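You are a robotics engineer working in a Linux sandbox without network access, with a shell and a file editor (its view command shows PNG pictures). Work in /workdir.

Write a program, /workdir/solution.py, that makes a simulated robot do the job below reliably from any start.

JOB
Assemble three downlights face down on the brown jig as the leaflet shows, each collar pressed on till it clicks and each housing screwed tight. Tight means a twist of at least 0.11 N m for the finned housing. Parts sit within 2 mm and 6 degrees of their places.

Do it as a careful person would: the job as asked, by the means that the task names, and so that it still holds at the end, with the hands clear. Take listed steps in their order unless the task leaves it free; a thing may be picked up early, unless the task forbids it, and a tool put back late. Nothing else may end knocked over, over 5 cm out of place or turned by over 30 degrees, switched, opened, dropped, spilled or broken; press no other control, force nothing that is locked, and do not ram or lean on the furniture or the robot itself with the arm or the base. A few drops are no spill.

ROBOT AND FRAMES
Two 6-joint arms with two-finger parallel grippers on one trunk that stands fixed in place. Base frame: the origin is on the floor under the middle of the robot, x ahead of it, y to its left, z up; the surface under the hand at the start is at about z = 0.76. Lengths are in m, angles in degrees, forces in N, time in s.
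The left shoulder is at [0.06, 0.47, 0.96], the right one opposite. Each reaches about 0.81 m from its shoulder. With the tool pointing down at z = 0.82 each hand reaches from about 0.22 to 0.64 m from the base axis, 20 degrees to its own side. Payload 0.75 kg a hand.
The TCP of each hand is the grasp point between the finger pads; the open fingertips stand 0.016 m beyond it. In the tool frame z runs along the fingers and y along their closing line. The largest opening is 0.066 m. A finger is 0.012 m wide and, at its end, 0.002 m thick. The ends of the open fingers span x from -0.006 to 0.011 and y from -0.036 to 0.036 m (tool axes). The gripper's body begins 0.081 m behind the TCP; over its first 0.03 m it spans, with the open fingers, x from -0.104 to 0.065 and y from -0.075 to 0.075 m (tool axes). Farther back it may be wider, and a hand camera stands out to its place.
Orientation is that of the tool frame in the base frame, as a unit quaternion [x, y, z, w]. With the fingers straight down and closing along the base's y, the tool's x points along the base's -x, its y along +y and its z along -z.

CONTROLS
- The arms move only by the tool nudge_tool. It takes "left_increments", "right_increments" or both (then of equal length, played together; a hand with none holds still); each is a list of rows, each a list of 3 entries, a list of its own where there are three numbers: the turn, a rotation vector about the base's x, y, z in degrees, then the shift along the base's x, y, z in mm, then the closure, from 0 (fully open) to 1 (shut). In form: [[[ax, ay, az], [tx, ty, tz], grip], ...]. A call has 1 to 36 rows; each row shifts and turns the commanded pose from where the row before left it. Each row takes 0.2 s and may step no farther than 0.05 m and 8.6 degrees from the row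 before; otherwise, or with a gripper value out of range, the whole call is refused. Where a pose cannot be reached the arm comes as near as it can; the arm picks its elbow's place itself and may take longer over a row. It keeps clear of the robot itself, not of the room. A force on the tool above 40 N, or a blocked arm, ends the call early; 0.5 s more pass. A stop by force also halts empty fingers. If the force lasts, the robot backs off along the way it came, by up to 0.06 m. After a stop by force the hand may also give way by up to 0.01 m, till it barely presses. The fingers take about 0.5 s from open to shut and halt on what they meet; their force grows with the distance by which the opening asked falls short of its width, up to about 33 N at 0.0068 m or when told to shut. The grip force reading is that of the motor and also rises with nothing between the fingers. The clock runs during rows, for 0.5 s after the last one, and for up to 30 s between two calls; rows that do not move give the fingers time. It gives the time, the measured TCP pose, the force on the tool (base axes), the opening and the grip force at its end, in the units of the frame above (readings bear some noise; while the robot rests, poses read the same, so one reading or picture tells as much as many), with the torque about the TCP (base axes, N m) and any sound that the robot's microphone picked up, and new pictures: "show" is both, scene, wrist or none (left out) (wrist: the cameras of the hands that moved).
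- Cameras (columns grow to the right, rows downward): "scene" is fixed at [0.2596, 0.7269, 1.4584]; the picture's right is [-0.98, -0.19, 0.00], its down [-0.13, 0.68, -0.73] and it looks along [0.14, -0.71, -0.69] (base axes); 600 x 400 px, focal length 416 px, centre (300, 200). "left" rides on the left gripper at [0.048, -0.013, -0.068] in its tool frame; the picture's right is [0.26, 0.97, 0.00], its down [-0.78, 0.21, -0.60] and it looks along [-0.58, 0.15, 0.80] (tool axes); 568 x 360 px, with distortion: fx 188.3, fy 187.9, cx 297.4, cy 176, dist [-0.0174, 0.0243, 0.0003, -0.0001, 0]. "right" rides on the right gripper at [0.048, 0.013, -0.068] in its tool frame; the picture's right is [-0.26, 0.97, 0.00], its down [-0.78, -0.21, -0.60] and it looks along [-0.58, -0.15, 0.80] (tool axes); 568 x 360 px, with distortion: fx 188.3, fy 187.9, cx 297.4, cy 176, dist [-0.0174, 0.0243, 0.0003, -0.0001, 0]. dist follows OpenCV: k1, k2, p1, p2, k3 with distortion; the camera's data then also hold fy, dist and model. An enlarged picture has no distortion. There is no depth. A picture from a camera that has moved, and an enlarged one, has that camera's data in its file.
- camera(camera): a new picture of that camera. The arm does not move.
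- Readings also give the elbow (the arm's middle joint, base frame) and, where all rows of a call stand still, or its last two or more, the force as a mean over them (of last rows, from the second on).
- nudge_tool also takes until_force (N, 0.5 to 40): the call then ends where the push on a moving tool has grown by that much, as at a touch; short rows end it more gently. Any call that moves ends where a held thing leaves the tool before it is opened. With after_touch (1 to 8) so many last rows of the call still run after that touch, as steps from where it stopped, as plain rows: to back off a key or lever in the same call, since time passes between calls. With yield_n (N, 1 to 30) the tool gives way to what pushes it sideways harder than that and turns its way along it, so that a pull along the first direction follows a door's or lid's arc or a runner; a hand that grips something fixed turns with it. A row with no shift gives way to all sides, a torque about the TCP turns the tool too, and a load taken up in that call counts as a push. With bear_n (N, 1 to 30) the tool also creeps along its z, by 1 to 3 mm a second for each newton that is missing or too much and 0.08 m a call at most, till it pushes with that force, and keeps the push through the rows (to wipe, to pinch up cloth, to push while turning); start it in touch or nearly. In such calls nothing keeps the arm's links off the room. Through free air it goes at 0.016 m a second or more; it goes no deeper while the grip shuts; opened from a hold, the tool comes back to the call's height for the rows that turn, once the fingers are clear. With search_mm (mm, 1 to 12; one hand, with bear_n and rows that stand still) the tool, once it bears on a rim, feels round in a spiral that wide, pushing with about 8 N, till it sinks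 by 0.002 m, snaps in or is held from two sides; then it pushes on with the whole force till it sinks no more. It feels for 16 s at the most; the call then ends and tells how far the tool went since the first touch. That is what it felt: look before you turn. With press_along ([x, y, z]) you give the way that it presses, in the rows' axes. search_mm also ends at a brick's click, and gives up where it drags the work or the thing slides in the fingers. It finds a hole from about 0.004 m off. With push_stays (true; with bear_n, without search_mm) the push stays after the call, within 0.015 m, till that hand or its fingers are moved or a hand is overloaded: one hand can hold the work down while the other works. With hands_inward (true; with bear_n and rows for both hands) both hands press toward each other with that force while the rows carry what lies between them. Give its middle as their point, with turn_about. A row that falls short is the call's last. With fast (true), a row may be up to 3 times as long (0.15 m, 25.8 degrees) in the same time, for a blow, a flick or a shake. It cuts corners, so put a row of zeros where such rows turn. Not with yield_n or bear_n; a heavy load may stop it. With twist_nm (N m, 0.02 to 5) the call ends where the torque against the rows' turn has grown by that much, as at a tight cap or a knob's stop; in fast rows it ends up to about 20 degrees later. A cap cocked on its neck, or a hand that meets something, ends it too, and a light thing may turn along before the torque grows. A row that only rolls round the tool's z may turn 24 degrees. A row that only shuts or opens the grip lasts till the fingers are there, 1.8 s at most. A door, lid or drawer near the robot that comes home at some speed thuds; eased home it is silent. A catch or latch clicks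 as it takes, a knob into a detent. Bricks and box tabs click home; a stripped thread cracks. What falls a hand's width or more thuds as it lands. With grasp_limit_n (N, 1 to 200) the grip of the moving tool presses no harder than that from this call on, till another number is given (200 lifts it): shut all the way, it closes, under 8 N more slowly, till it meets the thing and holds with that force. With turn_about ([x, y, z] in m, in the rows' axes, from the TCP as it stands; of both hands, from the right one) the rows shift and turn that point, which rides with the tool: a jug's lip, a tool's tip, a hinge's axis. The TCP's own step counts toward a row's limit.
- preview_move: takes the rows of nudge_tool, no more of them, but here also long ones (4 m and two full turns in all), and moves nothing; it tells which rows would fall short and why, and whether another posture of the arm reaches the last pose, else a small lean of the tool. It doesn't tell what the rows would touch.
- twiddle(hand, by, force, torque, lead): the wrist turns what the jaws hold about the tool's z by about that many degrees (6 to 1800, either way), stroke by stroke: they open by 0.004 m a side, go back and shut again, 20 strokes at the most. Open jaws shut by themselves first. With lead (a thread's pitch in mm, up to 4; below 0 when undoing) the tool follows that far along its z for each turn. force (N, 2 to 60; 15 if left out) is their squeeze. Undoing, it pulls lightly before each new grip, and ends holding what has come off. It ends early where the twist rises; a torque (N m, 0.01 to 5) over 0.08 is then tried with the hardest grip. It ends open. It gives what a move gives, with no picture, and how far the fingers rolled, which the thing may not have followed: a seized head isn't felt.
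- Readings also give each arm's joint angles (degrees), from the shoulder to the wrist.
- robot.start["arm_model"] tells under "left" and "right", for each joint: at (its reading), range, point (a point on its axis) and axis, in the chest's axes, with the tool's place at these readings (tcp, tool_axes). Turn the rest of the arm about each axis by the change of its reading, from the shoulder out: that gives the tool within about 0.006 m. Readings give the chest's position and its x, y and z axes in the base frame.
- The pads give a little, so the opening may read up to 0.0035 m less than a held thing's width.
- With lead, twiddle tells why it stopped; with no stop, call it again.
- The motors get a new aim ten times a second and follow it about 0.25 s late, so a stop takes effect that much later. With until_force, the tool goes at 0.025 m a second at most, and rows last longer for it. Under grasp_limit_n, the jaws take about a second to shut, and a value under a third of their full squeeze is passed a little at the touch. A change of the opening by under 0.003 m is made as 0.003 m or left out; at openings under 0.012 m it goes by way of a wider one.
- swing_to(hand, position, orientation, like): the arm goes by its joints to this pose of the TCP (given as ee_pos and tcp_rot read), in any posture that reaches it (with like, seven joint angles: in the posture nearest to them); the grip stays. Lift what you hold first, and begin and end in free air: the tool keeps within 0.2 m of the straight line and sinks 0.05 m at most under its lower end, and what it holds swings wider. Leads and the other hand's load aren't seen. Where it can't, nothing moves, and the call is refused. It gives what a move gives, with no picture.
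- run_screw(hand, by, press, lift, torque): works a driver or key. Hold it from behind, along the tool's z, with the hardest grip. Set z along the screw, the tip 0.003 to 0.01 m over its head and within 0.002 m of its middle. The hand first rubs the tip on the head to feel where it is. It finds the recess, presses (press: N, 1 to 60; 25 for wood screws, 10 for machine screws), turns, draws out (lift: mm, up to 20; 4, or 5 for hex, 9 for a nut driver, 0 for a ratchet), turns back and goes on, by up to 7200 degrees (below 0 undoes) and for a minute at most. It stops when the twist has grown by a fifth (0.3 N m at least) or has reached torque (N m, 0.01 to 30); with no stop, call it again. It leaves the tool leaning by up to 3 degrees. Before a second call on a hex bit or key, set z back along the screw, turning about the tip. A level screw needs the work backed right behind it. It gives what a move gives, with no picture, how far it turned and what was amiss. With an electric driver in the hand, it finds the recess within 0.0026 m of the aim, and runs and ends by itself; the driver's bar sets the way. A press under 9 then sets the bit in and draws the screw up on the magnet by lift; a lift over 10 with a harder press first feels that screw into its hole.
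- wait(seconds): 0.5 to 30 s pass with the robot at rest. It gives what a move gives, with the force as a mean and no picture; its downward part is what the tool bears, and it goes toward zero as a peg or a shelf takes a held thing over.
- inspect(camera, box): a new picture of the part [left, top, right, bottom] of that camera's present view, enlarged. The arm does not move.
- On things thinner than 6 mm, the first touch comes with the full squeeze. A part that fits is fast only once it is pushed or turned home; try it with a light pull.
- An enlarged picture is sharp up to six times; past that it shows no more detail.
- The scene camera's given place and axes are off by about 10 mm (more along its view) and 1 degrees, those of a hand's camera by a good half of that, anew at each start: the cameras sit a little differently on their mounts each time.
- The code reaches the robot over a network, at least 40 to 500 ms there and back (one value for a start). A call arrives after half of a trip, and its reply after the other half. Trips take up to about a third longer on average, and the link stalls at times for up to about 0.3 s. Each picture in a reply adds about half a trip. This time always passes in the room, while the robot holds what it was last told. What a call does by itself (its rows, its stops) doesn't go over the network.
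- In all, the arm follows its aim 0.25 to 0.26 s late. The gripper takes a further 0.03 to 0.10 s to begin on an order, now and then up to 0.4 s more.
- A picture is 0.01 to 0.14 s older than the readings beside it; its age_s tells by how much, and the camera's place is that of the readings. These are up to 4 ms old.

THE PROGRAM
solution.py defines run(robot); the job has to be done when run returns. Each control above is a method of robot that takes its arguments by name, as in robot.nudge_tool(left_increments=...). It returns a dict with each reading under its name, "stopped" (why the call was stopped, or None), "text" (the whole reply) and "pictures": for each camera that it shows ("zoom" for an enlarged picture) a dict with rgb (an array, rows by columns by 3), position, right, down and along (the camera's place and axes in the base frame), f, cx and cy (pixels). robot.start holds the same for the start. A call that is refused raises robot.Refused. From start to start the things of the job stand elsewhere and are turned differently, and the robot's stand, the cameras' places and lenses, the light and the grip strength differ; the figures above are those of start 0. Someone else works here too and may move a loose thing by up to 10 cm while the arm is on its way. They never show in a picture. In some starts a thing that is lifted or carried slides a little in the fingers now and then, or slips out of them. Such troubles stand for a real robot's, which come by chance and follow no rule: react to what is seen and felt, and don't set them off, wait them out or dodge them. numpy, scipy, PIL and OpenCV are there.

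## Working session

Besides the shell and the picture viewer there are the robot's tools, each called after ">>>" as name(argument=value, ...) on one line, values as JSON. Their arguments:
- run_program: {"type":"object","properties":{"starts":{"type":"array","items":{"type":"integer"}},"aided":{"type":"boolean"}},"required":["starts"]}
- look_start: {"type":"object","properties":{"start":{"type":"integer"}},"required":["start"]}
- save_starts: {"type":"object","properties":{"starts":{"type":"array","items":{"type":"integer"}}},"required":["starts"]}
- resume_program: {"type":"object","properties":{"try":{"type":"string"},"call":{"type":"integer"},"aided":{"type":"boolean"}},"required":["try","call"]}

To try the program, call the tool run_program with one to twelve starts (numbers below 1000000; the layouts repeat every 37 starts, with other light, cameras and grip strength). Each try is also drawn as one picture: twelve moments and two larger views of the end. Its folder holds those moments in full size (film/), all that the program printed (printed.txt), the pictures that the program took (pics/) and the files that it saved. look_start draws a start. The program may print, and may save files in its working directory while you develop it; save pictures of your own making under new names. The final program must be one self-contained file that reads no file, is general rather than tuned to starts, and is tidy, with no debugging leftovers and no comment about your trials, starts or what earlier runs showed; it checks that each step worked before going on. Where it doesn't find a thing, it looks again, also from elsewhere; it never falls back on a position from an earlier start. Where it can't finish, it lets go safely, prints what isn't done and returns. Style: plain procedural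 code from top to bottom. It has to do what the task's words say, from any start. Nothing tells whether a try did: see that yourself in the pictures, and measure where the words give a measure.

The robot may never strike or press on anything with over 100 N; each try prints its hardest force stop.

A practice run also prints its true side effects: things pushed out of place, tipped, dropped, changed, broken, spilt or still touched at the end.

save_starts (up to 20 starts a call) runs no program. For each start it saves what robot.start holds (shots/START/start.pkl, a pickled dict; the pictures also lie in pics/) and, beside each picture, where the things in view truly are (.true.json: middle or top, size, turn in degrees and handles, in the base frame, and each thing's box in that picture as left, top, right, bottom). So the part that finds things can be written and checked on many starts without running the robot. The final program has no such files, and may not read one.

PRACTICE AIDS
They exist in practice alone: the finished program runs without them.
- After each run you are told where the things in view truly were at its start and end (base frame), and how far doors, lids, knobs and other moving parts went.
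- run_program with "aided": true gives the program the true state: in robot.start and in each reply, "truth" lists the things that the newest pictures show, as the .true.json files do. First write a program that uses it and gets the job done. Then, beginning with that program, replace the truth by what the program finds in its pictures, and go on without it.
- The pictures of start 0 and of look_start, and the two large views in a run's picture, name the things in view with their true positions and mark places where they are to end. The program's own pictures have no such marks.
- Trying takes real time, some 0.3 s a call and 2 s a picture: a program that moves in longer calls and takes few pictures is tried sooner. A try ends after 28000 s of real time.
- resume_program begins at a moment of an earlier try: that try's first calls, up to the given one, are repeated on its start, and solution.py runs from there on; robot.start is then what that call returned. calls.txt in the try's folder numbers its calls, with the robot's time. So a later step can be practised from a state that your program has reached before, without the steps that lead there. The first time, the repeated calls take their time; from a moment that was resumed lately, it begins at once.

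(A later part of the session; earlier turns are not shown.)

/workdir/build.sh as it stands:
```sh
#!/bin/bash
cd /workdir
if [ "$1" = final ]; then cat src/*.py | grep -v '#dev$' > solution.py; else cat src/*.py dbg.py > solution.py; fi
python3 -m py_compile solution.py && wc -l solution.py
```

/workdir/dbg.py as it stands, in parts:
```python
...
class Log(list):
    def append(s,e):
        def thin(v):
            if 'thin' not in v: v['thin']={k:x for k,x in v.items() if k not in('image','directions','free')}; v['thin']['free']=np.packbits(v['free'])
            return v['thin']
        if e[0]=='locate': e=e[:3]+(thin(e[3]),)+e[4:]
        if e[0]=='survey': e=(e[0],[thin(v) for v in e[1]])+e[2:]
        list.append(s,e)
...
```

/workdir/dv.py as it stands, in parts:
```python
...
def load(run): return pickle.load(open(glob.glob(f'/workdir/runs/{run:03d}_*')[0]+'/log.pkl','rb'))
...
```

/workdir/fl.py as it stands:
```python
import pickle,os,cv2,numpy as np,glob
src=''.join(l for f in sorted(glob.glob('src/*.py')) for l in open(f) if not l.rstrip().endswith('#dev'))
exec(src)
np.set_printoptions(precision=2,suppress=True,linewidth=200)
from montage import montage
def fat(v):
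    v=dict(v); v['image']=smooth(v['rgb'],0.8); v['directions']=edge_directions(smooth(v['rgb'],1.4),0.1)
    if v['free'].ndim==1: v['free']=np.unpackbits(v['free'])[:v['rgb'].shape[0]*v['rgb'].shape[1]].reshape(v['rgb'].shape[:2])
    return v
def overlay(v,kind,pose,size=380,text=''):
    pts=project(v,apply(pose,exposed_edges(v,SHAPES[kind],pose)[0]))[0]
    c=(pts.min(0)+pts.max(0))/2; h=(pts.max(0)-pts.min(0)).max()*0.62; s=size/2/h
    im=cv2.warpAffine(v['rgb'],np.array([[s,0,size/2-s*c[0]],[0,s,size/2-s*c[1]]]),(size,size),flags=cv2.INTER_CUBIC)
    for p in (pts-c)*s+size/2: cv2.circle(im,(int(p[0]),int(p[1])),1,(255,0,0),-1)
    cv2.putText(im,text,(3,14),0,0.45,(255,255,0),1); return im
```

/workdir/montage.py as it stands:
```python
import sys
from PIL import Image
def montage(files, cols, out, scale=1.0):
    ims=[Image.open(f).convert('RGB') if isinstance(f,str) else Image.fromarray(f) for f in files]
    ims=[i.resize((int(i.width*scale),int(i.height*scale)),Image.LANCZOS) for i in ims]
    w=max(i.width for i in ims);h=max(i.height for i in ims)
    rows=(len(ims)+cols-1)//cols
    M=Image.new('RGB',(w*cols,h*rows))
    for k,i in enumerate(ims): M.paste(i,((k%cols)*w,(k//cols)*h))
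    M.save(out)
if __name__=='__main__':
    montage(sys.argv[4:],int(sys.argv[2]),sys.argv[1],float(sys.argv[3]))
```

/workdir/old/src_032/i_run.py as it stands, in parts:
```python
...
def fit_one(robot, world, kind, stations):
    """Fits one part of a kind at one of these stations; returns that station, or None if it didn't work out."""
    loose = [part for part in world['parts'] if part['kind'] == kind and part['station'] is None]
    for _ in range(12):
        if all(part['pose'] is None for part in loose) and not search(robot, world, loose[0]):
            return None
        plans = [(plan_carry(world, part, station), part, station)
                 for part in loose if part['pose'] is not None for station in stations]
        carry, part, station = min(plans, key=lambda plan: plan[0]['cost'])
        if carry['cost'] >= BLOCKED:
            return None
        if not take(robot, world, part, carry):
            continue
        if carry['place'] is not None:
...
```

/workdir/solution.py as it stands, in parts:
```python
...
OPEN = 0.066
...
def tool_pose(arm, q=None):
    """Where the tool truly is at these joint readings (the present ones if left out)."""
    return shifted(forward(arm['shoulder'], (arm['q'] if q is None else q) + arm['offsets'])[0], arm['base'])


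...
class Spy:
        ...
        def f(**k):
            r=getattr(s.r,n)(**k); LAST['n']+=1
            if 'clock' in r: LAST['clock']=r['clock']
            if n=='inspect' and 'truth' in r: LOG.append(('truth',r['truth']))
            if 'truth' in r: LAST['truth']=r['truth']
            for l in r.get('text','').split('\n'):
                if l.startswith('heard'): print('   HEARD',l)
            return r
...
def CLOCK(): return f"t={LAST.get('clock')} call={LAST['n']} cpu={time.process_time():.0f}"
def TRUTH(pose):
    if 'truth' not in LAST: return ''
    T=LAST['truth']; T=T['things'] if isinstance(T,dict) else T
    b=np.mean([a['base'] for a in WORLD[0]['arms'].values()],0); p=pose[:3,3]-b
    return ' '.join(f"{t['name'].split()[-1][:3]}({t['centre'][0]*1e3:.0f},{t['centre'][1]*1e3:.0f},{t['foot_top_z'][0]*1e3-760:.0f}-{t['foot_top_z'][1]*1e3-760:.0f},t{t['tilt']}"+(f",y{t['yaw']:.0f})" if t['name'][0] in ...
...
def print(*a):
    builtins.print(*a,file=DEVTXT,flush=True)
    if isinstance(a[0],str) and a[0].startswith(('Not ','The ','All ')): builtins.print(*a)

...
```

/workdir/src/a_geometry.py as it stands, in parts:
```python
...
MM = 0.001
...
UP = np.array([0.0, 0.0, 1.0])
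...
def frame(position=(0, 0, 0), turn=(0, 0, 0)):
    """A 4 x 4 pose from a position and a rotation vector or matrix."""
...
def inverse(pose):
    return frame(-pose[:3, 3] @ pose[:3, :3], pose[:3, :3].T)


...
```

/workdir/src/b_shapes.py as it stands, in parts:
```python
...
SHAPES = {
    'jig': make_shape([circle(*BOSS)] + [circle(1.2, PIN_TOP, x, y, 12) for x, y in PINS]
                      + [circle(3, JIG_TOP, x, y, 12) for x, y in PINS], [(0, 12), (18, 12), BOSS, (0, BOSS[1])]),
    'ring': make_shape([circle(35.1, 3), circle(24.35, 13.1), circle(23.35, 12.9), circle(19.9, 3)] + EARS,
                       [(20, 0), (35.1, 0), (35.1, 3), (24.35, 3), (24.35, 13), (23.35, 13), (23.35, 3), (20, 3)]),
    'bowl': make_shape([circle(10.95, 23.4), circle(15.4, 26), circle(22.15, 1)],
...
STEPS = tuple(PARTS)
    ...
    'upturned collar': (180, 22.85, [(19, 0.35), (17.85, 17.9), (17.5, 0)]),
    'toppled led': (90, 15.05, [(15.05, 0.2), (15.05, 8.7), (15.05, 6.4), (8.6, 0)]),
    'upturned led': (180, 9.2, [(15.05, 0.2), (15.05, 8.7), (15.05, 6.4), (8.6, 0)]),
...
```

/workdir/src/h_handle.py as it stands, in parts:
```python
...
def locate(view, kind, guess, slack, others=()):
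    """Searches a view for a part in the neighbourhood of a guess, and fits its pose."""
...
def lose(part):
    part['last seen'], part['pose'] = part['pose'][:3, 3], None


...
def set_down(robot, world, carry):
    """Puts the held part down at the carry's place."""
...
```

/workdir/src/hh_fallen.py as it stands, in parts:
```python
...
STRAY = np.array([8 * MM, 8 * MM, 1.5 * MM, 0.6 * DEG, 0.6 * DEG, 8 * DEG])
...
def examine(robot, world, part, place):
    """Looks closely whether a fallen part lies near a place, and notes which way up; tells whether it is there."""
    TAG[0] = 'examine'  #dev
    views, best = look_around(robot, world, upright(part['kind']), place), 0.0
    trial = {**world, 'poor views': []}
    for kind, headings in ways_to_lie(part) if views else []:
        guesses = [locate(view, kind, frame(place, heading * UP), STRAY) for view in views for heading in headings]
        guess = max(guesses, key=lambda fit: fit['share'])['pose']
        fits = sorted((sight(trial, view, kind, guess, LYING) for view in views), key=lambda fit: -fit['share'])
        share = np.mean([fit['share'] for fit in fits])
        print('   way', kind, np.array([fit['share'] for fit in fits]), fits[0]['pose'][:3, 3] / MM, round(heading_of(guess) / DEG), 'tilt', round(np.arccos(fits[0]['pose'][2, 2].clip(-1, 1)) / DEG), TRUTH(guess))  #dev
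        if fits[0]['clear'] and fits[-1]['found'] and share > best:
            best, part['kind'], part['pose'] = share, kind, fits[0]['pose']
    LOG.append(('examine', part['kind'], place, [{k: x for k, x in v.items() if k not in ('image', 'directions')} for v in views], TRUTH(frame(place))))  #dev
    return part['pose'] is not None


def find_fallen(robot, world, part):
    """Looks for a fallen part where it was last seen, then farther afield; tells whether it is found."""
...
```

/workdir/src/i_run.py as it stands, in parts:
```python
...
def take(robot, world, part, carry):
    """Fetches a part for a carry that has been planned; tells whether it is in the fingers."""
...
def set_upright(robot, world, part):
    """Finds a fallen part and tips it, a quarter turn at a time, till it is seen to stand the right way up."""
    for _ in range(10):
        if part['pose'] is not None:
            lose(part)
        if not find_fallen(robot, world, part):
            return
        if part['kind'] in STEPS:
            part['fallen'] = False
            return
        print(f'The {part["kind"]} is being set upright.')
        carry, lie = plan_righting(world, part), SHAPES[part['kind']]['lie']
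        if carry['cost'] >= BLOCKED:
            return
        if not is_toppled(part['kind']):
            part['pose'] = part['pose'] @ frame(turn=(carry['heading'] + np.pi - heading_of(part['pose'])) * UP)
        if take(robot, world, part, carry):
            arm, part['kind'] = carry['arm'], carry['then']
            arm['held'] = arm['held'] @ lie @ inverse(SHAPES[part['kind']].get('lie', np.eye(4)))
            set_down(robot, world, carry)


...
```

```bash
cd /workdir && cp old/final_b.py solution.py; grep -E "^(upturned|toppled|lens|led|housing|collar|The (verd|grip|fallen))|miss|way |HEARD|STOP" runs/067_start1015/dev.txt | cut -c1-150
```

```text
housing [ 0.29 -0.22  0.76] right 0.5 [90. 70. 50.] [ 0.32 -0.17  0.76] t=148.4 call=3 cpu=1
toppled housing [ 0.32 -0.17  0.76] right 1.9 [70. 80.  8.] [0.31 0.07 0.76] t=178.8 call=17 cpu=4
toppled housing [0.3  0.07 0.76] left 1.1 [ -99. -100.  -40.] [ 0.29 -0.2   0.76] t=206.9 call=31 cpu=5
   miss [0.03 0.15 2.9 ]
   miss [ 0.54 -1.88 -0.85]
   miss [ 0.37 -1.75  0.93]
   miss [-0.37  1.38 -2.69]
   way housing [0.23 0.19] [ 299.14 -192.8   760.07] 9 tilt 1 hou(291,-193,0-62,t180,y114)
   way toppled housing [0.34 0.25] [ 305.91 -191.86  758.12] 100 tilt 0 hou(291,-193,0-62,t180,y114)
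   way upturned housing [0.89 0.83] [ 291.34 -201.81  760.03] -2 tilt 1 hou(291,-193,0-62,t180,y114)
upturned housing [ 0.29 -0.2   0.76] left 8.0 [-100.  -90.   50.] [0.34 0.12 0.76] t=270.3 call=59 cpu=30
   miss [ 0.31  0.87 -2.36]
   way housing [0.26 0.25] [342.26 119.49 760.52] -9 tilt 0 hou(334,115,-13-68,t92,y176)
   way toppled housing [0.9  0.82] [334.75 117.5  759.93] 90 tilt 0 hou(334,115,-13-68,t92,y176)
   way upturned housing [0.33 0.3 ] [343.87 110.97 760.45] 0 tilt 1 hou(334,115,-13-68,t92,y176)
toppled housing [0.33 0.12 0.76] left 17.0 [ -90. -100.   27.] [ 0.26 -0.15  0.76] t=340.0 call=79 cpu=59
   way housing [0.22 0.2 ] [ 258.49 -161.67  759.54] -3 tilt 0 hou(262,-158,-12-68,t92,y167)
   way toppled housing [0.81 0.66] [ 264.18 -156.2   759.54] 80 tilt 0 hou(262,-158,-12-68,t92,y167)
   way upturned housing [0.33 0.16] [ 275.64 -173.16  759.63] -5 tilt 0 hou(262,-158,-12-68,t92,y167)
toppled housing [ 0.26 -0.16  0.76] right 2.9 [ 80.  80. -40.] [ 0.34 -0.17  0.76] t=402.8 call=97 cpu=87
   way housing [0.98 0.97] [ 334.67 -169.09  759.5 ] 3 tilt 0 hou(334,-161,0-62,t0,y-132)
   way toppled housing [0.5  0.49] [ 363.18 -173.36  759.7 ] -86 tilt 0 hou(334,-161,0-62,t0,y-132)
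   way upturned housing [0.48 0.39] [ 335.84 -170.17  759.58] -2 tilt 1 hou(334,-161,0-62,t0,y-132)
The verdict housing reversed housing ready hou(334,-161,0-62,t0,y-132) t=486.0 call=117 cpu=106
led [ 0.36 -0.01  0.76] left 2.9 [ -10. -110.   50.] [0.34 0.07 0.76] t=486.0 call=117 cpu=106
toppled led [0.34 0.07 0.76] left 1.5 [-110. -110.   21.] [ 0.26 -0.12  0.76] t=519.5 call=132 cpu=112
toppled led [ 0.26 -0.12  0.76] right 0.3 [ 71. 110. -40.] [0.26 0.09 0.76] t=551.2 call=146 cpu=115
   way led [0.58 0.46] [261.43  85.41 758.49] 0 tilt 0 mod(260,94,0-9,t180)
   way toppled led [0.29 0.28] [261.13  87.45 758.69] -108 tilt 0 mod(260,94,0-9,t180)
   way upturned led [0.91 0.88] [260.65  86.09 759.4 ] 0 tilt 0 mod(260,94,0-9,t180)
upturned led [0.26 0.09 0.76] right 7.9 [110.  70.  50.] [ 0.26 -0.12  0.76] t=605.5 call=168 cpu=135
   way led [0.18 0.15] [ 266.02 -116.41  760.23] 0 tilt 0 mod(261,-117,-3-33,t90)
   way toppled led [0.77 0.68] [ 261.5  -124.45  758.99] -110 tilt 1 mod(261,-117,-3-33,t90)
   way upturned led [0.19 0.19] [ 269.71 -117.7   760.25] 0 tilt 0 mod(261,-117,-3-33,t90)
toppled led [ 0.26 -0.12  0.76] right 16.1 [ 70. 100.   8.] [0.26 0.09 0.76] t=671.1 call=189 cpu=158
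   way led [0.24 0.22] [264.93  81.85 760.17] 0 tilt 0 mod(262,93,-3-33,t90)
   way toppled led [0.66 0.64] [262.11  85.   759.69] 101 tilt 0 mod(262,93,-3-33,t90)
   way upturned led [0.23 0.21] [273.14  76.75 760.67] 0 tilt 0 mod(262,93,-3-33,t90)
toppled led [0.26 0.09 0.76] right 18.1 [101.  70.   8.] [ 0.26 -0.12  0.76] t=731.3 call=209 cpu=177
   way led [0.16 0.15] [ 261.12 -119.11  760.76] 0 tilt 0 mod(260,-114,-3-33,t90)
   way toppled led [0.78 0.65] [ 260.71 -122.09  759.01] -110 tilt 1 mod(260,-114,-3-33,t90)
   way upturned led [0.14 0.13] [ 262.04 -123.63  760.11] 0 tilt 0 mod(260,-114,-3-33,t90)
toppled led [ 0.26 -0.12  0.76] left 22.9 [-110. -110.   21.] [0.34 0.07 0.76] t=794.3 call=229 cpu=200
   way led [0.16 0.14] [336.55  70.62 760.  ] 0 tilt 0 mod(335,77,-3-33,t90)
   way toppled led [0.82 0.62] [335.59  70.55 759.73] -110 tilt 1 mod(335,77,-3-33,t90)
   way upturned led [0.17 0.14] [340.94  71.28 760.11] 0 tilt 0 mod(335,77,-3-33,t90)
toppled led [0.34 0.07 0.76] left 5.4 [-110. -100.  -40.] [ 0.26 -0.    0.76] t=855.5 call=250 cpu=222
   way led [0.85 0.76] [260.37  -6.1  759.34] 0 tilt 0 mod(260,1,0-9,t0)
   way toppled led [0.25 0.23] [255.87  -8.54 760.51] 150 tilt 0 mod(260,1,0-9,t0)
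   way upturned led [0.6 0.5] [260.69  -6.15 760.21] 0 tilt 16 mod(260,1,0-9,t0)
The verdict led reversed led ready mod(260,1,0-9,t0) t=940.3 call=273 cpu=239
collar [ 0.51 -0.27  0.76] right 8.0 [ 60. -50.  50.] [0.34 0.01 0.76] t=940.3 call=273 cpu=240
toppled collar [0.34 0.01 0.76] left 0.6 [ -50. -100.    8.] [ 0.26 -0.09  0.76] t=969.2 call=287 cpu=244
toppled collar [ 0.26 -0.09  0.76] right 0.6 [ 79.  30. -40.] [0.35 0.12 0.76] t=1004.1 call=302 cpu=246
   way collar [0.65 0.64] [353.57 116.55 761.66] 0 tilt 0 col(353,124,0-23,t180)
   way toppled collar [0.53 0.45] [350.5  120.49 759.19] -50 tilt 0 col(353,124,0-23,t180)
   way upturned collar [0.78 0.73] [353.71 115.83 758.18] 0 tilt 0 col(353,124,0-23,t180)
upturned collar [0.35 0.12 0.76] right 7.9 [100.  80.  50.] [ 0.26 -0.15  0.76] t=1058.8 call=324 cpu=267
   miss [-0.41 -0.39 -2.66]
   way collar [0.38 0.27] [ 263.43 -157.64  759.38] 0 tilt 0 col(263,-153,-5-42,t90)
   way toppled collar [0.7  0.69] [ 264.24 -155.85  759.05] -100 tilt 0 col(263,-153,-5-42,t90)
   way upturned collar [0.26 0.24] [ 265.38 -154.27  760.55] 1 tilt 0 col(263,-153,-5-42,t90)
toppled collar [ 0.26 -0.16  0.76] right 19.3 [ 80. 100.   8.] [0.26 0.07 0.76] t=1125.0 call=347 cpu=287
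   way collar [0.42 0.41] [263.97  64.02 758.54] 0 tilt 0 col(262,72,-5-42,t90)
   way toppled collar [0.69 0.51] [261.87  70.03 759.48] -76 tilt 0 col(262,72,-5-42,t90)
   way upturned collar [0.32 0.3 ] [260.05  66.36 758.15] -4 tilt 0 col(262,72,-5-42,t90)
toppled collar [0.26 0.07 0.76] left 3.8 [-77. -90. -40.] [0.32 0.07 0.76] t=1187.4 call=368 cpu=307
   way collar [0.92 0.9 ] [320.51  69.   760.11] 0 tilt 0 col(320,77,0-23,t0)
   way toppled collar [0.42 0.29] [316.59  67.31 760.04] -95 tilt 0 col(320,77,0-23,t0)
   way upturned collar [0.61 0.49] [319.24  70.7  753.34] 2 tilt 8 col(320,77,0-23,t0)
The verdict collar reversed collar ready  t=1263.5 call=390 cpu=323
```

```bash
cd /workdir && cat > fl12.py <<'E'
from fl import *
def tiles_of(run,kind,most,size=300):
    L=pickle.load(open(f'runs/{run}_start1015/log.pkl','rb'))
    mine=[e for e in L if e[0]=='locate' and e[2]==kind and e[5][0]<4*MM and e[7]['share']>0.55 and e[1]!='held']
    return [overlay(fat(mine[j][3]),kind,mine[j][7]['pose'],size,f'{kind} {mine[j][1]} {mine[j][7]["share"]:.2f}') for j in np.unique(np.linspace(0,len(mine)-1,most).astype(int))]
tiles=tiles_of('061','toppled lens',5)+tiles_of('066','toppled lens',3)+tiles_of('067','upturned collar',2)
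while len(tiles)%5: tiles.append(tiles[0]*0)
cv2.imwrite('v/fal.png',np.vstack([np.hstack(tiles[i:i+5]) for i in range(0,len(tiles),5)])[...,::-1])
E
python3 fl12.py
```

```text
(no output)
```

View /workdir/v/fal.png

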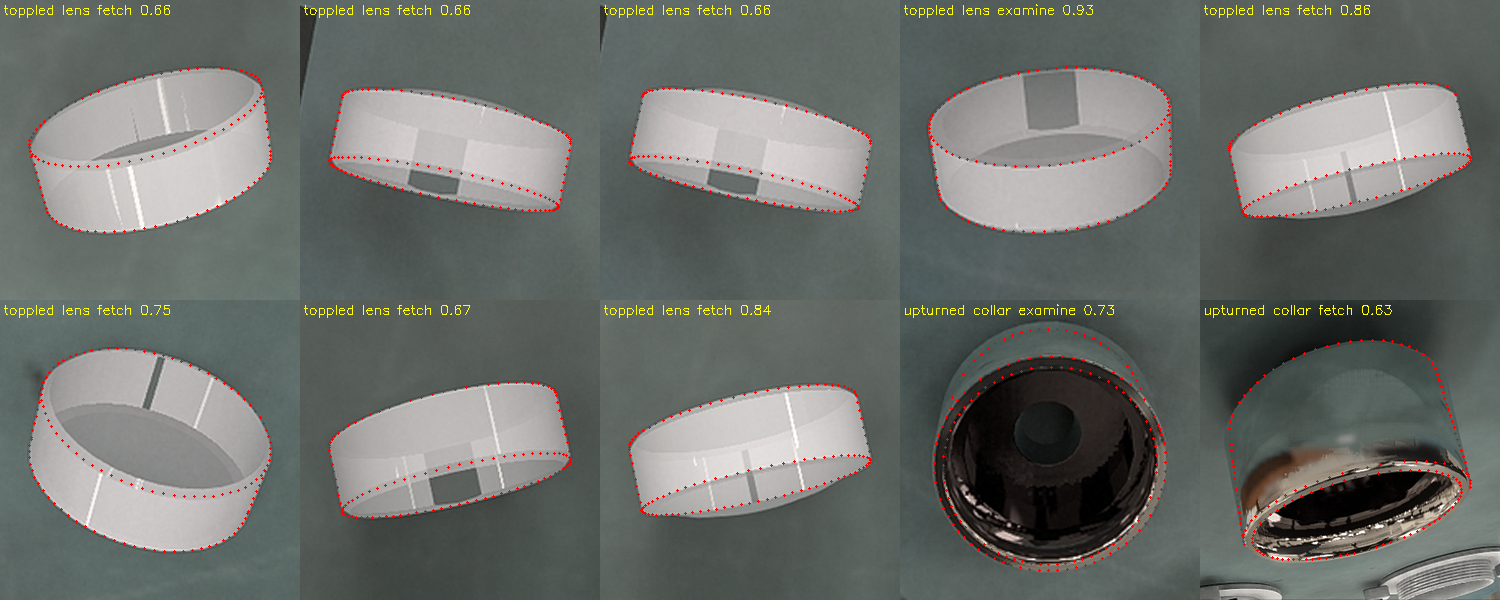

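```bash
cd /workdir && python3 - <<'E'
p='src/hh_fallen.py'; s=open(p).read()
s=s.replace('''        guesses = [locate(view, kind, frame(place, heading * UP), STRAY) for view in views for heading in headings]
        guess = max(guesses, key=lambda fit: fit['share'])['pose']
''','''        pairs = [[locate(view, kind, frame(place, heading * UP), STRAY) for view in views] for heading in headings]
        pair = max(pairs, key=lambda fits: sum(fit['share'] for fit in fits))
        guess = max(pair, key=lambda fit: fit['share'])['pose']
''')
open(p,'w').write(s)
p='src/i_run.py'; s=open(p).read()
s=s.replace('''    for _ in range(10):
        if part['pose'] is not None:
            lose(part)
        if not find_fallen(robot, world, part):
''','''    for _ in range(12):
        if part['pose'] is None and not find_fallen(robot, world, part):
''')
s=s.replace('''        if take(robot, world, part, carry):
            arm, part['kind'] = carry['arm'], carry['then']
            arm['held'] = arm['held'] @ lie @ inverse(SHAPES[part['kind']].get('lie', np.eye(4)))
            set_down(robot, world, carry)
''','''        taken = take(robot, world, part, carry)
        if taken:
            arm, part['kind'] = carry['arm'], carry['then']
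            arm['held'] = arm['held'] @ lie @ inverse(SHAPES[part['kind']].get('lie', np.eye(4)))
            set_down(robot, world, carry)
        if part['pose'] is not None and (not taken or part['kind'] in STEPS):
            lose(part)
''')
open(p,'w').write(s)
p='src/b_shapes.py'; s=open(p).read()
s=s.replace("(90, 15.05, [(15.05, 0.2), (15.05, 8.7), (15.05, 6.4), (8.6, 0)])","(90, 15.05, [(15.05, 0.2), (15.05, 8.7), (15.05, 6.4), (8.6, 0), (10, 9.2)])")
open(p,'w').write(s)
E
cat drop1.py | head -40; grep -n "lost at" -B6 runs/0[3-5]*/dev.txt | cut -c1-160 | head -60
```

```text
def assemble(robot, world):
    arms = world['arms']
    for arm in arms.values():
        relax(robot, arm)
    for side in (1, -1):
        world['jig'] = calibrate(robot, take_arm(robot, world, side), world['jig'])
    views = look_over(robot, world, table_grid(world))
    world['leaflet'] = find_leaflet(world, views)
    find_parts(world, views)
    for rep in range(2):
      for n,part in enumerate(world['parts']):
        if part['pose'] is None: continue
        for _ in range(2):
            if part['pose'] is None: break
            costs={s:grip_costs(world,a,part['kind'],part['pose'][:3,3]) for s,a in arms.items()}
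            side=min(costs,key=lambda s:costs[s].min())
            if costs[side].min()>HARD: break
            h,l=best_grip(costs[side]); arm=arms[side]
            carry={'arm':arm,'heading':h,'end heading':h,'lean':l,'cost':0,'place':None}
            p0=part['pose']
            if not take(robot,world,part,carry): continue
            H=(0.03,0.05,0.07)[(n+rep)%3]
            move(robot,arm,within_reach(arm,shifted(tool_pose(arm),H*UP)),pace=0.03)
            arm['load']=None
            set_fingers(robot,arm,arm['width']+0.005)
            set_fingers(robot,arm,OPEN)
            go_high(robot,arm,viewpoint(arm,p0[:3,3],0))
            v=look(robot,arm,SURVEY_BOX)
            T=LAST['truth']; T=T['things'] if isinstance(T,dict) else T
            b=np.mean([a['base'] for a in arms.values()],0)
            name={'led':'module'}.get(part['kind'],part['kind'])
            T=[t for t in T if name in t['name']]
            if T:
                t=min(T,key=lambda t:np.linalg.norm((t['centre']+b-p0[:3,3])[:2]))
                print('DROP',part['kind'],H,round(l/DEG),'tilt',t['tilt'],'moved',round(np.linalg.norm((t['centre']+b-p0[:3,3])[:2])/MM))
                if t['tilt']<5: part['pose']=frame(np.r_[(t['centre']+b)[:2],TABLE],p0[:3,:3])
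            break
def report(world): pass
runs/047_start31/dev.txt-291-housing [ 0.42 -0.42  0.76] right 0.0 [10. 40.  0.] None t=741.2 call=445 cpu=85
runs/047_start31/dev.txt-292-     fetch  housing 0.98 [ 0.46  0.61  0.04  0.07 -0.24  1.59]
runs/047_start31/dev.txt-293-     fetch  housing 0.97 [ 0.05 -0.11 -0.22 -0.01 -0.02  0.  ]
runs/047_start31/dev.txt-294-   width 0.0528 [ 0.   -0.12 -0.01 -0.09  0.08  0.12]
runs/047_start31/dev.txt-295-   STOPPED stopped in row 6 (right hand): the held thing left the tool; the commanded pose is now the measured one
runs/047_start31/dev.txt-296-The housing has slipped out of the fingers.
runs/047_start31/dev.txt:297:   lost at 0.0426 [ 0.42 -0.41  0.89] t=758.2 call=454 cpu=86
```

```bash
cd /workdir && cat > exp_slip.py <<'E'

_play=play; SLIP={'rng':None,'n':0,'seen':set()}
def play(robot,arm,commands,**options):
    import sys
    if SLIP['rng'] is None: SLIP['rng']=np.random.default_rng(int(abs(robot.start['left_ee_pos'][0]*1e4+robot.start['right_ee_pos'][1]*1e5))+SEED)
    rng,part=SLIP['rng'],arm['load']; f=sys._getframe(1); names=[]
    while f: names.append(f.f_code.co_name); f=f.f_back
    if part and part['kind'] in KINDS and not part['fallen'] and id(part) not in SLIP['seen'] and len(commands)>6 and ('travel' in names or 'insert' in names) and rng.random()<(P_TRAVEL if 'travel' in names else P_INSERT):
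        k=rng.integers(2,len(commands)-2); keep=arm['opening']; SLIP['seen'].add(id(part))
        _play(robot,arm,commands[:k]); arm['opening']=min(OPEN,arm['width']+0.006)
        p=tool_pose(arm)@arm['held']
        _play(robot,arm,commands[k:k+3]); arm['opening']=keep
        reply=dict(_play(robot,arm,[arm['aim']])); reply['stopped']='let fall'
        print('The test lets fall a',part['kind'],'in','travel' if 'travel' in names else 'insert',(p[:3,3]/MM).round(),CLOCK())
        return reply
    return _play(robot,arm,commands,**options)
_make_ready=make_ready
def make_ready(robot,world,part):
    fallen=part['fallen']; ok=_make_ready(robot,world,part)
    if fallen: print('The verdict',part['kind'],'ready' if ok else 'NOT READY',part['pose'] is not None and TRUTH(part['pose']),CLOCK())
    return ok
E
cat > mkslip.sh <<'E'
#!/bin/bash
cd /workdir; ./build.sh >/dev/null; echo "$1" >> solution.py; cat exp_slip.py >> solution.py; python3 -m py_compile solution.py
E
chmod +x mkslip.sh; ./mkslip.sh "SEED=0; KINDS=STEPS; P_TRAVEL=0.16; P_INSERT=0.04"
```

```text
(no output)
```

>>> run_program(starts=[2001,2002,2003,2004], aided=true)

```text
start 2001: the program ran to its end; ended at 1965 s after 894 calls; force stops 3, the hardest at 40 N; side effects: none; picture: runs/068_start2001/film.png
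truly, at the start (base frame, m): trim ring middle [0.317, 0.157, 0.766], turned 82.0 degrees; small bowl middle [0.536, 0.165, 0.773], turned -80.0 degrees; spot lens middle [0.401, -0.121, 0.765], turned -166.0 degrees; led module middle [0.665, -0.129, 0.765], turned -8.0 degrees; trim ring middle [0.33, 0.035, 0.766], turned -166.0 degrees; small bowl middle [0.605, 0.163, 0.773], turned 85.0 degrees; led module middle [0.513, -0.297, 0.765], turned 75.0 degrees; trim ring middle [0.573, 0.265, 0.766], turned -173.0 degrees; small bowl middle [0.466, 0.353, 0.773], turned 76.0 degrees; led module middle [0.596, -0.402, 0.765], turned -141.0 degrees; small collar middle [0.327, -0.338, 0.771], turned 119.0 degrees; finned housing middle [0.673, -0.47, 0.791], turned -33.0 degrees; small collar middle [0.64, -0.205, 0.771], turned -4.0 degrees; finned housing middle [0.43, -0.451, 0.791], turned -73.0 degrees; small collar middle [0.395, -0.216, 0.771], turned -23.0 degrees; finned housing middle [0.41, -0.34, 0.791], turned -19.0 degrees
truly, at the end (base frame, m): trim ring middle [0.52, -0.075, 0.778], turned 90.0 degrees; small bowl middle [0.52, 0.04, 0.788], turned -89.0 degrees; spot lens middle [0.52, -0.075, 0.804], turned -179.0 degrees; trim ring middle [0.52, -0.189, 0.778], turned -89.0 degrees; small bowl middle [0.52, -0.075, 0.788], turned 30.0 degrees; led module middle [0.52, -0.189, 0.817], turned 82.0 degrees; trim ring middle [0.52, 0.04, 0.778], turned 91.0 degrees; small bowl middle [0.52, -0.19, 0.788], turned 8.0 degrees; finned housing middle [0.52, -0.189, 0.806], turned 178.0 degrees; finned housing middle [0.52, 0.04, 0.806], turned -171.0 degrees; small collar middle [0.52, -0.19, 0.805], turned -34.0 degrees; finned housing middle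 [0.52, -0.075, 0.806], turned -178.0 degrees; wide downlight housing middle [0.709, 0.522, 0.777], turned -90.0 degrees
The test lets fall a ring in travel [ 509. -169.  801.] t=211.7 call=106 cpu=51
The ring has slipped out of the fingers.
The fallen ring is looked for.
The verdict ring ready rin(499,-179,8-44,t12,y-95) t=237.8 call=122 cpu=55
The ring does not go onto its seat and is put down for a new grip.
The test lets fall a ring in travel [575. 235. 805.] t=390.5 call=196 cpu=66
The ring has slipped out of the fingers.
The fallen ring is looked for.
The verdict ring ready rin(576,226,0-13,t0,y170) t=415.9 call=212 cpu=68
The test lets fall a ring in travel [312.  74. 774.] t=471.8 call=240 cpu=74
The ring has slipped out of the fingers.
The fallen ring is looked for.
The verdict ring ready rin(313,64,0-13,t0,y75) t=531.0 call=264 cpu=78
The test lets fall a bowl in travel [423. -51. 795.] t=735.7 call=358 cpu=100
The bowl has slipped out of the fingers.
The fallen bowl is looked for.
The verdict bowl ready bow(420,-55,0-26,t0) t=776.8 call=380 cpu=102
The test lets fall a collar in travel [ 370. -280.  783.] t=1032.9 call=509 cpu=132
The collar has slipped out of the fingers.
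The fallen collar is looked for.
The verdict collar ready col(370,-287,0-23,t0) t=1117.5 call=532 cpu=195
All three downlights are assembled.

start 2002: the program ran to its end; ended at 1384 s after 701 calls; force stops 0; side effects: none; picture: runs/068_start2002/film.png
truly, at the start (base frame, m): trim ring middle [0.334, 0.187, 0.766], turned -79.0 degrees; small bowl middle [0.274, 0.279, 0.773], turned -99.0 degrees; led module middle [0.582, -0.058, 0.765], turned -96.0 degrees; trim ring middle [0.354, -0.053, 0.766], turned 70.0 degrees; small bowl middle [0.45, 0.215, 0.773], turned 48.0 degrees; led module middle [0.322, -0.402, 0.765], turned 86.0 degrees; trim ring middle [0.515, 0.119, 0.766], turned -92.0 degrees; small bowl middle [0.619, 0.331, 0.773], turned 116.0 degrees; spot lens middle [0.51, -0.365, 0.765], turned -138.0 degrees; led module middle [0.257, -0.073, 0.765], turned 112.0 degrees; small collar middle [0.259, -0.298, 0.771], turned 151.0 degrees; finned housing middle [0.349, -0.244, 0.791], turned 128.0 degrees; small collar middle [0.489, -0.442, 0.771], turned 167.0 degrees; finned housing middle [0.606, -0.442, 0.791], turned 43.0 degrees; small collar middle [0.629, -0.225, 0.771], turned -132.0 degrees; finned housing middle [0.29, -0.513, 0.791], turned -105.0 degrees
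truly, at the end (base frame, m): trim ring middle [0.471, -0.24, 0.778], turned -90.0 degrees; small bowl middle [0.47, -0.126, 0.788], turned -143.0 degrees; trim ring middle [0.47, -0.125, 0.778], turned 90.0 degrees; small bowl middle [0.47, -0.24, 0.788], turned -6.0 degrees; led module middle [0.471, -0.24, 0.817], turned 96.0 degrees; trim ring middle [0.47, -0.01, 0.778], turned -91.0 degrees; small bowl middle [0.47, -0.01, 0.788], turned 73.0 degrees; spot lens middle [0.47, -0.126, 0.804], turned -112.0 degrees; led module middle [0.47, -0.125, 0.817], turned 87.0 degrees; small collar middle [0.47, -0.24, 0.805], turned 140.0 degrees; finned housing middle [0.349, -0.244, 0.791], turned 128.0 degrees; small collar middle [0.47, -0.126, 0.805], turned -157.0 degrees; finned housing middle [0.47, -0.01, 0.81], turned 93.0 degrees; finned housing middle [0.47, -0.125, 0.806], turned 126.0 degrees; wide downlight housing middle [0.659, 0.472, 0.777], turned -90.0 degrees
The test lets fall a bowl in travel [276. 282. 780.] t=291.8 call=174 cpu=65
The bowl has slipped out of the fingers.
The fallen bowl is looked for.
The verdict bowl ready bow(274,279,0-26,t0) t=325.7 call=197 cpu=69
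The test lets fall a bowl in travel [402. 142. 780.] t=400.6 call=240 cpu=76
The bowl has slipped out of the fingers.
The fallen bowl is looked for.
The verdict bowl ready bow(394,125,0-26,t0) t=446.2 call=266 cpu=81
The test lets fall a collar in travel [ 261. -296.  844.] t=671.6 call=407 cpu=101
The collar has slipped out of the fingers.
The fallen collar is looked for.
The verdict collar ready col(259,-299,0-23,t0) t=752.5 call=430 cpu=178
The test lets fall a collar in travel [ 579. -146.  797.] t=821.5 call=466 cpu=181
The collar has slipped out of the fingers.
The fallen collar is looked for.
The verdict collar ready col(578,-153,0-23,t0) t=898.8 call=489 cpu=255
The test lets fall a led in travel [534. -29. 830.] t=1016.4 call=558 cpu=265
The led has slipped out of the fingers.
The fallen led is looked for.
The verdict led ready mod(588,-35,0-9,t0) t=1078.0 call=579 cpu=330
The test lets fall a housing in insert [474.  -6. 824.] t=1288.0 call=679 cpu=339
The housing has slipped out of the fingers.
The fallen housing is looked for.
The toppled housing is being set upright.
The verdict toppled housing NOT READY  t=1353.4 call=700 cpu=407
Not done: 2 of 3 of the kind "housing" not fitted.

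start 2003: the program ran to its end; ended at 586 s after 367 calls; force stops 0; side effects: none; picture: runs/068_start2003/film.png
truly, at the start (base frame, m): trim ring middle [0.351, 0.099, 0.766], turned -58.0 degrees; small bowl middle [0.351, 0.314, 0.773], turned -14.0 degrees; spot lens middle [0.381, -0.066, 0.765], turned -168.0 degrees; led module middle [0.411, -0.209, 0.765], turned -65.0 degrees; trim ring middle [0.474, 0.196, 0.766], turned -90.0 degrees; small bowl middle [0.432, 0.381, 0.773], turned 126.0 degrees; led module middle [0.316, -0.353, 0.765], turned -43.0 degrees; trim ring middle [0.586, 0.134, 0.766], turned 109.0 degrees; small bowl middle [0.331, 0.208, 0.773], turned 10.0 degrees; led module middle [0.546, -0.45, 0.765], turned -27.0 degrees; small collar middle [0.42, -0.007, 0.771], turned -86.0 degrees; finned housing middle [0.326, -0.442, 0.791], turned 114.0 degrees; small collar middle [0.65, -0.338, 0.771], turned -45.0 degrees; finned housing middle [0.426, -0.427, 0.791], turned 43.0 degrees; small collar middle [0.58, -0.333, 0.771], turned 147.0 degrees; finned housing middle [0.63, -0.444, 0.791], turned -110.0 degrees
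truly, at the end (base frame, m): trim ring middle [0.52, -0.19, 0.778], turned -90.0 degrees; small bowl middle [0.398, -0.075, 0.778], turned -56.0 degrees; spot lens middle [0.381, -0.066, 0.765], turned -168.0 degrees; led module middle [0.411, -0.209, 0.765], turned -65.0 degrees; trim ring middle [0.52, 0.041, 0.778], turned -90.0 degrees; small bowl middle [0.52, 0.04, 0.788], turned 146.0 degrees; led module middle [0.316, -0.353, 0.765], turned -43.0 degrees; trim ring middle [0.52, -0.075, 0.778], turned 90.0 degrees; small bowl middle [0.331, 0.208, 0.773], turned 10.0 degrees; led module middle [0.546, -0.45, 0.765], turned -27.0 degrees; small collar middle [0.42, -0.007, 0.771], turned -86.0 degrees; finned housing middle [0.326, -0.442, 0.791], turned 114.0 degrees; small collar middle [0.65, -0.338, 0.771], turned -45.0 degrees; finned housing middle [0.426, -0.427, 0.791], turned 43.0 degrees; small collar middle [0.58, -0.333, 0.771], turned 147.0 degrees; finned housing middle [0.63, -0.444, 0.791], turned -110.0 degrees
The ring is missing and is looked for.
The test lets fall a bowl in travel [396. -80. 789.] t=432.9 call=249 cpu=81
The bowl has slipped out of the fingers.
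The fallen bowl is looked for.
The verdict bowl NOT READY False t=578.9 call=366 cpu=95
Not done: 2 of 3 of the kind "bowl" not fitted.
Not done: 3 of 3 of the kind "lens" not fitted.
Not done: 3 of 3 of the kind "collar" not fitted.
Not done: 3 of 3 of the kind "led" not fitted.
Not done: 3 of 3 of the kind "housing" not fitted.

start 2004: the program ran to its end; ended at 1834 s after 887 calls; force stops 0; side effects: none; picture: runs/068_start2004/film.png
truly, at the start (base frame, m): trim ring middle [0.362, 0.223, 0.766], turned -92.0 degrees; small bowl middle [0.434, 0.025, 0.773], turned 127.0 degrees; led module middle [0.393, -0.226, 0.765], turned 174.0 degrees; trim ring middle [0.45, 0.188, 0.766], turned -92.0 degrees; small bowl middle [0.471, 0.327, 0.773], turned 135.0 degrees; led module middle [0.33, -0.504, 0.765], turned 152.0 degrees; trim ring middle [0.569, 0.138, 0.766], turned -177.0 degrees; small bowl middle [0.618, 0.37, 0.773], turned -75.0 degrees; led module middle [0.388, -0.467, 0.765], turned -62.0 degrees; small collar middle [0.529, -0.456, 0.771], turned -77.0 degrees; finned housing middle [0.354, -0.348, 0.791], turned -73.0 degrees; small collar middle [0.395, -0.167, 0.771], turned -123.0 degrees; finned housing middle [0.493, -0.373, 0.791], turned -97.0 degrees; small collar middle [0.68, -0.362, 0.771], turned 121.0 degrees; finned housing middle [0.669, -0.165, 0.791], turned 4.0 degrees; downlight leaflet middle [0.77, 0.101, 0.893], turned -92.0 degrees
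truly, at the end (base frame, m): trim ring middle [0.52, -0.19, 0.778], turned -89.0 degrees; small bowl middle [0.52, -0.075, 0.788], turned 119.0 degrees; led module middle [0.52, -0.075, 0.817], turned -138.0 degrees; trim ring middle [0.52, 0.04, 0.778], turned -90.0 degrees; small bowl middle [0.52, -0.19, 0.788], turned 71.0 degrees; trim ring middle [0.52, -0.076, 0.778], turned 90.0 degrees; finned housing middle [0.52, 0.04, 0.806], turned 167.0 degrees; small collar middle [0.52, -0.19, 0.805], turned -134.0 degrees; finned housing middle [0.52, -0.076, 0.806], turned 112.0 degrees; finned housing middle [0.52, -0.19, 0.806], turned 162.0 degrees
The test lets fall a ring in travel [349. 105. 775.] t=214.7 call=123 cpu=57
The ring has slipped out of the fingers.
The fallen ring is looked for.
The verdict ring ready rin(339,105,0-13,t0,y-99) t=254.8 call=144 cpu=62
The test lets fall a ring in travel [526. 101. 802.] t=331.8 call=186 cpu=67
The ring has slipped out of the fingers.
The fallen ring is looked for.
The verdict ring ready rin(513,101,-1-45,t27,y-178) t=365.2 call=205 cpu=72
The test lets fall a bowl in insert [532. -77. 785.] t=468.7 call=257 cpu=83
The bowl has slipped out of the fingers.
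The fallen bowl is looked for.
The verdict bowl ready rin(520,-75,12-25,t0,y90) bow(520,-75,15-41,t0) t=502.2 call=276 cpu=85
The bowl is missing and is looked for.
The test lets fall a led in travel [ 405. -229.  808.] t=964.4 call=534 cpu=137
The led has slipped out of the fingers.
The fallen led is looked for.
The verdict led ready mod(392,-227,0-9,t0) t=1042.9 call=557 cpu=201
The test lets fall a housing in travel [ 672. -165.  854.] t=1537.9 call=781 cpu=221
The housing has slipped out of the fingers.
The fallen housing is looked for.
The verdict housing ready hou(660,-163,0-62,t0,y4) t=1618.6 call=800 cpu=300
The housing has slipped out of the fingers.
The verdict housing ready hou(658,-168,0-62,t0,y1) t=1655.7 call=814 cpu=318
All three downlights are assembled.
```

```bash
cd /workdir && cp old/final_b.py solution.py; echo 2002; sed -n '/lets fall a housing/,$p' runs/068_start2002/dev.txt | grep -v "examine\|POOR" | cut -c1-190; echo 2003;  sed -n '/lets fall a bowl/,$p' runs/068_start2003/dev.txt | grep -v "examine\|POOR" | cut -c1-190 | head -50; echo 2001; sed -n '/lets fall a ring/,/lets fall a ring/p' runs/068_start2001/dev.txt | grep -v "examine\|POOR\| base " | cut -c1-170 | head -70
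```

```text
2002
The test lets fall a housing in insert [474.  -6. 824.] t=1288.0 call=679 cpu=339
The housing has slipped out of the fingers.
   lost at 0.0429 [ 0.47 -0.01  0.87] t=1288.8 call=680 cpu=339
The fallen housing is looked for.
   lead 0.37 [668.75  19.68 760.  ]
   lead 0.33 [666.37 -23.09 760.  ]
   lead 0.33 [ 661.96 -117.23  760.  ]
   way housing [0.24 0.22] [ 655.67 -115.96  759.29] 7 tilt 0 
   way toppled housing [0.68 0.68] [ 681.26 -100.57  764.27] -85 tilt 0 
   way upturned housing [0.29 0.27] [ 653.92 -119.89  760.35] 0 tilt 0 
The toppled housing is being set upright.
The verdict toppled housing NOT READY  t=1353.4 call=700 cpu=407
Not done: 2 of 3 of the kind "housing" not fitted.
2003
The test lets fall a bowl in travel [396. -80. 789.] t=432.9 call=249 cpu=81
The bowl has slipped out of the fingers.
   lost at 0.0206 [ 0.46 -0.14  0.83] t=433.7 call=250 cpu=81
   way bowl [0.14 0.13] [ 456.11 -147.33  772.12] 0 tilt 0 
The fallen bowl is looked for.
The verdict bowl NOT READY False t=578.9 call=366 cpu=95
Not done: 2 of 3 of the kind "bowl" not fitted.
Not done: 3 of 3 of the kind "lens" not fitted.
Not done: 3 of 3 of the kind "collar" not fitted.
Not done: 3 of 3 of the kind "led" not fitted.
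Not done: 3 of 3 of the kind "housing" not fitted.
2001
The test lets fall a ring in travel [ 509. -169.  801.] t=211.7 call=106 cpu=51
The ring has slipped out of the fingers.
   lost at 0.0386 [ 0.52 -0.18  0.82] t=212.8 call=107 cpu=51
The fallen ring is looked for.
   way ring [0.82 0.72] [ 501.51 -171.4   779.06] -1 tilt 13 rin(499,-179,8-44,t12,y-95)
The verdict ring ready rin(499,-179,8-44,t12,y-95) t=237.8 call=122 cpu=55
ring [ 0.5  -0.17  0.78] right 5.4 [50. 50.  8.] None t=237.8 call=122 cpu=57
     fetch  ring 0.86 [-0.27 -0.    0.27 -0.07  0.16 -0.1 ]
     fetch  ring 0.86 [ 0.23 -0.16  0.   -0.05  0.11 -0.05]
   width 0.0481 [-0.39  0.43 -0.84  0.02  0.09 -0.18]
   settling
     held  ring 0.77 [-0.25 -0.12  0.42  0.26  3.49 -0.25]
     held  ring 0.75 [-0.02  0.03  0.01  0.06  0.2   0.56]
   aim [-2.22 -3.26 54.14]
     held  ring 0.71 [ 0.04 -0.01 -0.   -0.05  0.06 -0.04]
   down [-2.33 -2.79 21.62] off 23.3 rin(517,-78,31-50,t3,y-90)
     held  ring 0.72 [-0.01  0.02  0.01 -0.01  0.03 -0.04]
   aim [-2.54 -3.2  35.58]
   STOPPED stopped in row 17 (right hand): the force on the tool passed its limit at 40 N (the readings are from after the stop); the commanded pose is now the measured o
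     held  ring 0.74 [ 0.01  0.   -0.02  0.08 -0.07  0.06]
   down [ 0.97  0.31 70.36] off 73.9 rin(521,-75,77-101,t6,y-90)
   settling
     held  ring 0.73 [-0.03  0.   -0.02 -0.03 -0.04  0.01]
   aim [-0.68 -1.96 76.65]
     held  ring 0.72 [ 0.05  0.02  0.03 -0.08  0.03 -0.05]
   down [-2.34 -1.68 28.15] off 30.0 rin(517,-77,37-56,t3,y-90)
     held  ring 0.73 [-0.01  0.01  0.02  0.02  0.1  -0.04]
   aim [-3.27 -3.1  36.03]
   STOPPED stopped in row 19 (right hand): the force on the tool passed its limit at 40 N (the readings are from after the stop); the commanded pose is now the measured o
   settling
     held  ring 0.72 [-0.    0.01 -0.03  0.11 -0.1   0.1 ]
   down [ 2.72  1.21 77.23] off 81.3 rin(522,-74,83-108,t7,y-90)
     held  ring 0.67 [ 0.01 -0.02 -0.02 -0.11  0.08 -0.06]
   aim [ 5.55  2.29 83.53]
   STOPPED stopped in row 8 (right hand): the force on the tool passed its limit at 40 N (the readings are from after the stop); the commanded pose is now the measured on
   settling
     held  ring 0.74 [ 0.01  0.05  0.04  0.02 -0.01 -0.06]
   down [ 0.8   0.07 49.82] off 52.6 rin(520,-75,57-79,t5,y-90)
The ring does not go onto its seat and is put down for a new grip.
     held  ring 0.79 [ 0.03  0.04 -0.07 -0.1  -0.07 -0.01]
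   set down [-0.39 -0.1   0.22]
ring [ 0.31 -0.01  0.76] right 2.7 [50. 50.  0.] None t=335.9 call=168 cpu=62
     fetch  ring 0.87 [ 0.4   0.47 -0.07 -0.1   0.14  0.06]
     fetch  ring 0.84 [-0.09 -0.11  0.29 -0.    0.01  0.01]
   width 0.0487 [-0.8  -0.44  0.09 -0.12  0.08 -0.18]
     held  ring 0.77 [-0.24 -0.29  0.02  0.22 -0.07  0.05]
     held  ring 0.75 [ 0.03 -0.    0.03 -0.   -0.04  0.51]
   aim [ 0.42 -1.24 17.54]
     held  ring 0.79 [-0.01  0.    0.09 -0.24  0.26  0.42]
   down [0.24 0.27 0.23] off 0.3 rin(520,-190,12-25,t0,y-90)
     after  ring 0.86 [ 0.23  0.24  0.15 -0.11  0.18 -0.03]
   after [0.23 0.24 0.15] off 0.3 rin(520,-190,12-25,t0,y-90)
ring [0.57 0.27 0.76] left 7.5 [ 50. -50.  15.] None t=364.8 call=185 cpu=66
     fetch  ring 0.76 [-0.03  1.13 -0.18 -0.25 -0.17  1.05]
     fetch  ring 0.74 [-0.18 -0.06  0.18 -0.01 -0.05 -0.08]
   width 0.0487 [ 0.97  0.01 -0.75  0.17 -0.16 -0.03]
The test lets fall a ring in travel [575. 235. 805.] t=390.5 call=196 cpu=66
The test lets fall a ring in travel [312.  74. 774.] t=471.8 call=240 cpu=74
The ring has slipped out of the fingers.
   lost at 0.0386 [ 0.31 -0.    0.8 ] t=472.8 call=241 cpu=74
   way ring [0.07 0.07] [307.51   7.72 760.22] -1 tilt 0 
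The fallen ring is looked for.
   lead 0.63 [312.05  72.11 760.  ]
   way ring [0.75 0.75] [313.29  72.53 758.93] -1 tilt 0 rin(313,64,0-13,t0,y75)
The verdict ring ready rin(313,64,0-13,t0,y75) t=531.0 call=264 cpu=78
ring [0.31 0.07 0.76] right 4.0 [40. 50.  8.] None t=531.0 call=264 cpu=79
     fetch  ring 0.89 [-0.16 -1.27  1.08  0.    0.13  0.04]
     fetch  ring 0.81 [-0.18  0.02  0.09 -0.01  0.07  0.51]
   width 0.0484 [-0.58 -0.49 -1.19 -0.18  0.07  0.01]
     held  ring 0.71 [-0.08 -0.13 -0.22  0.28  0.16  0.02]
```

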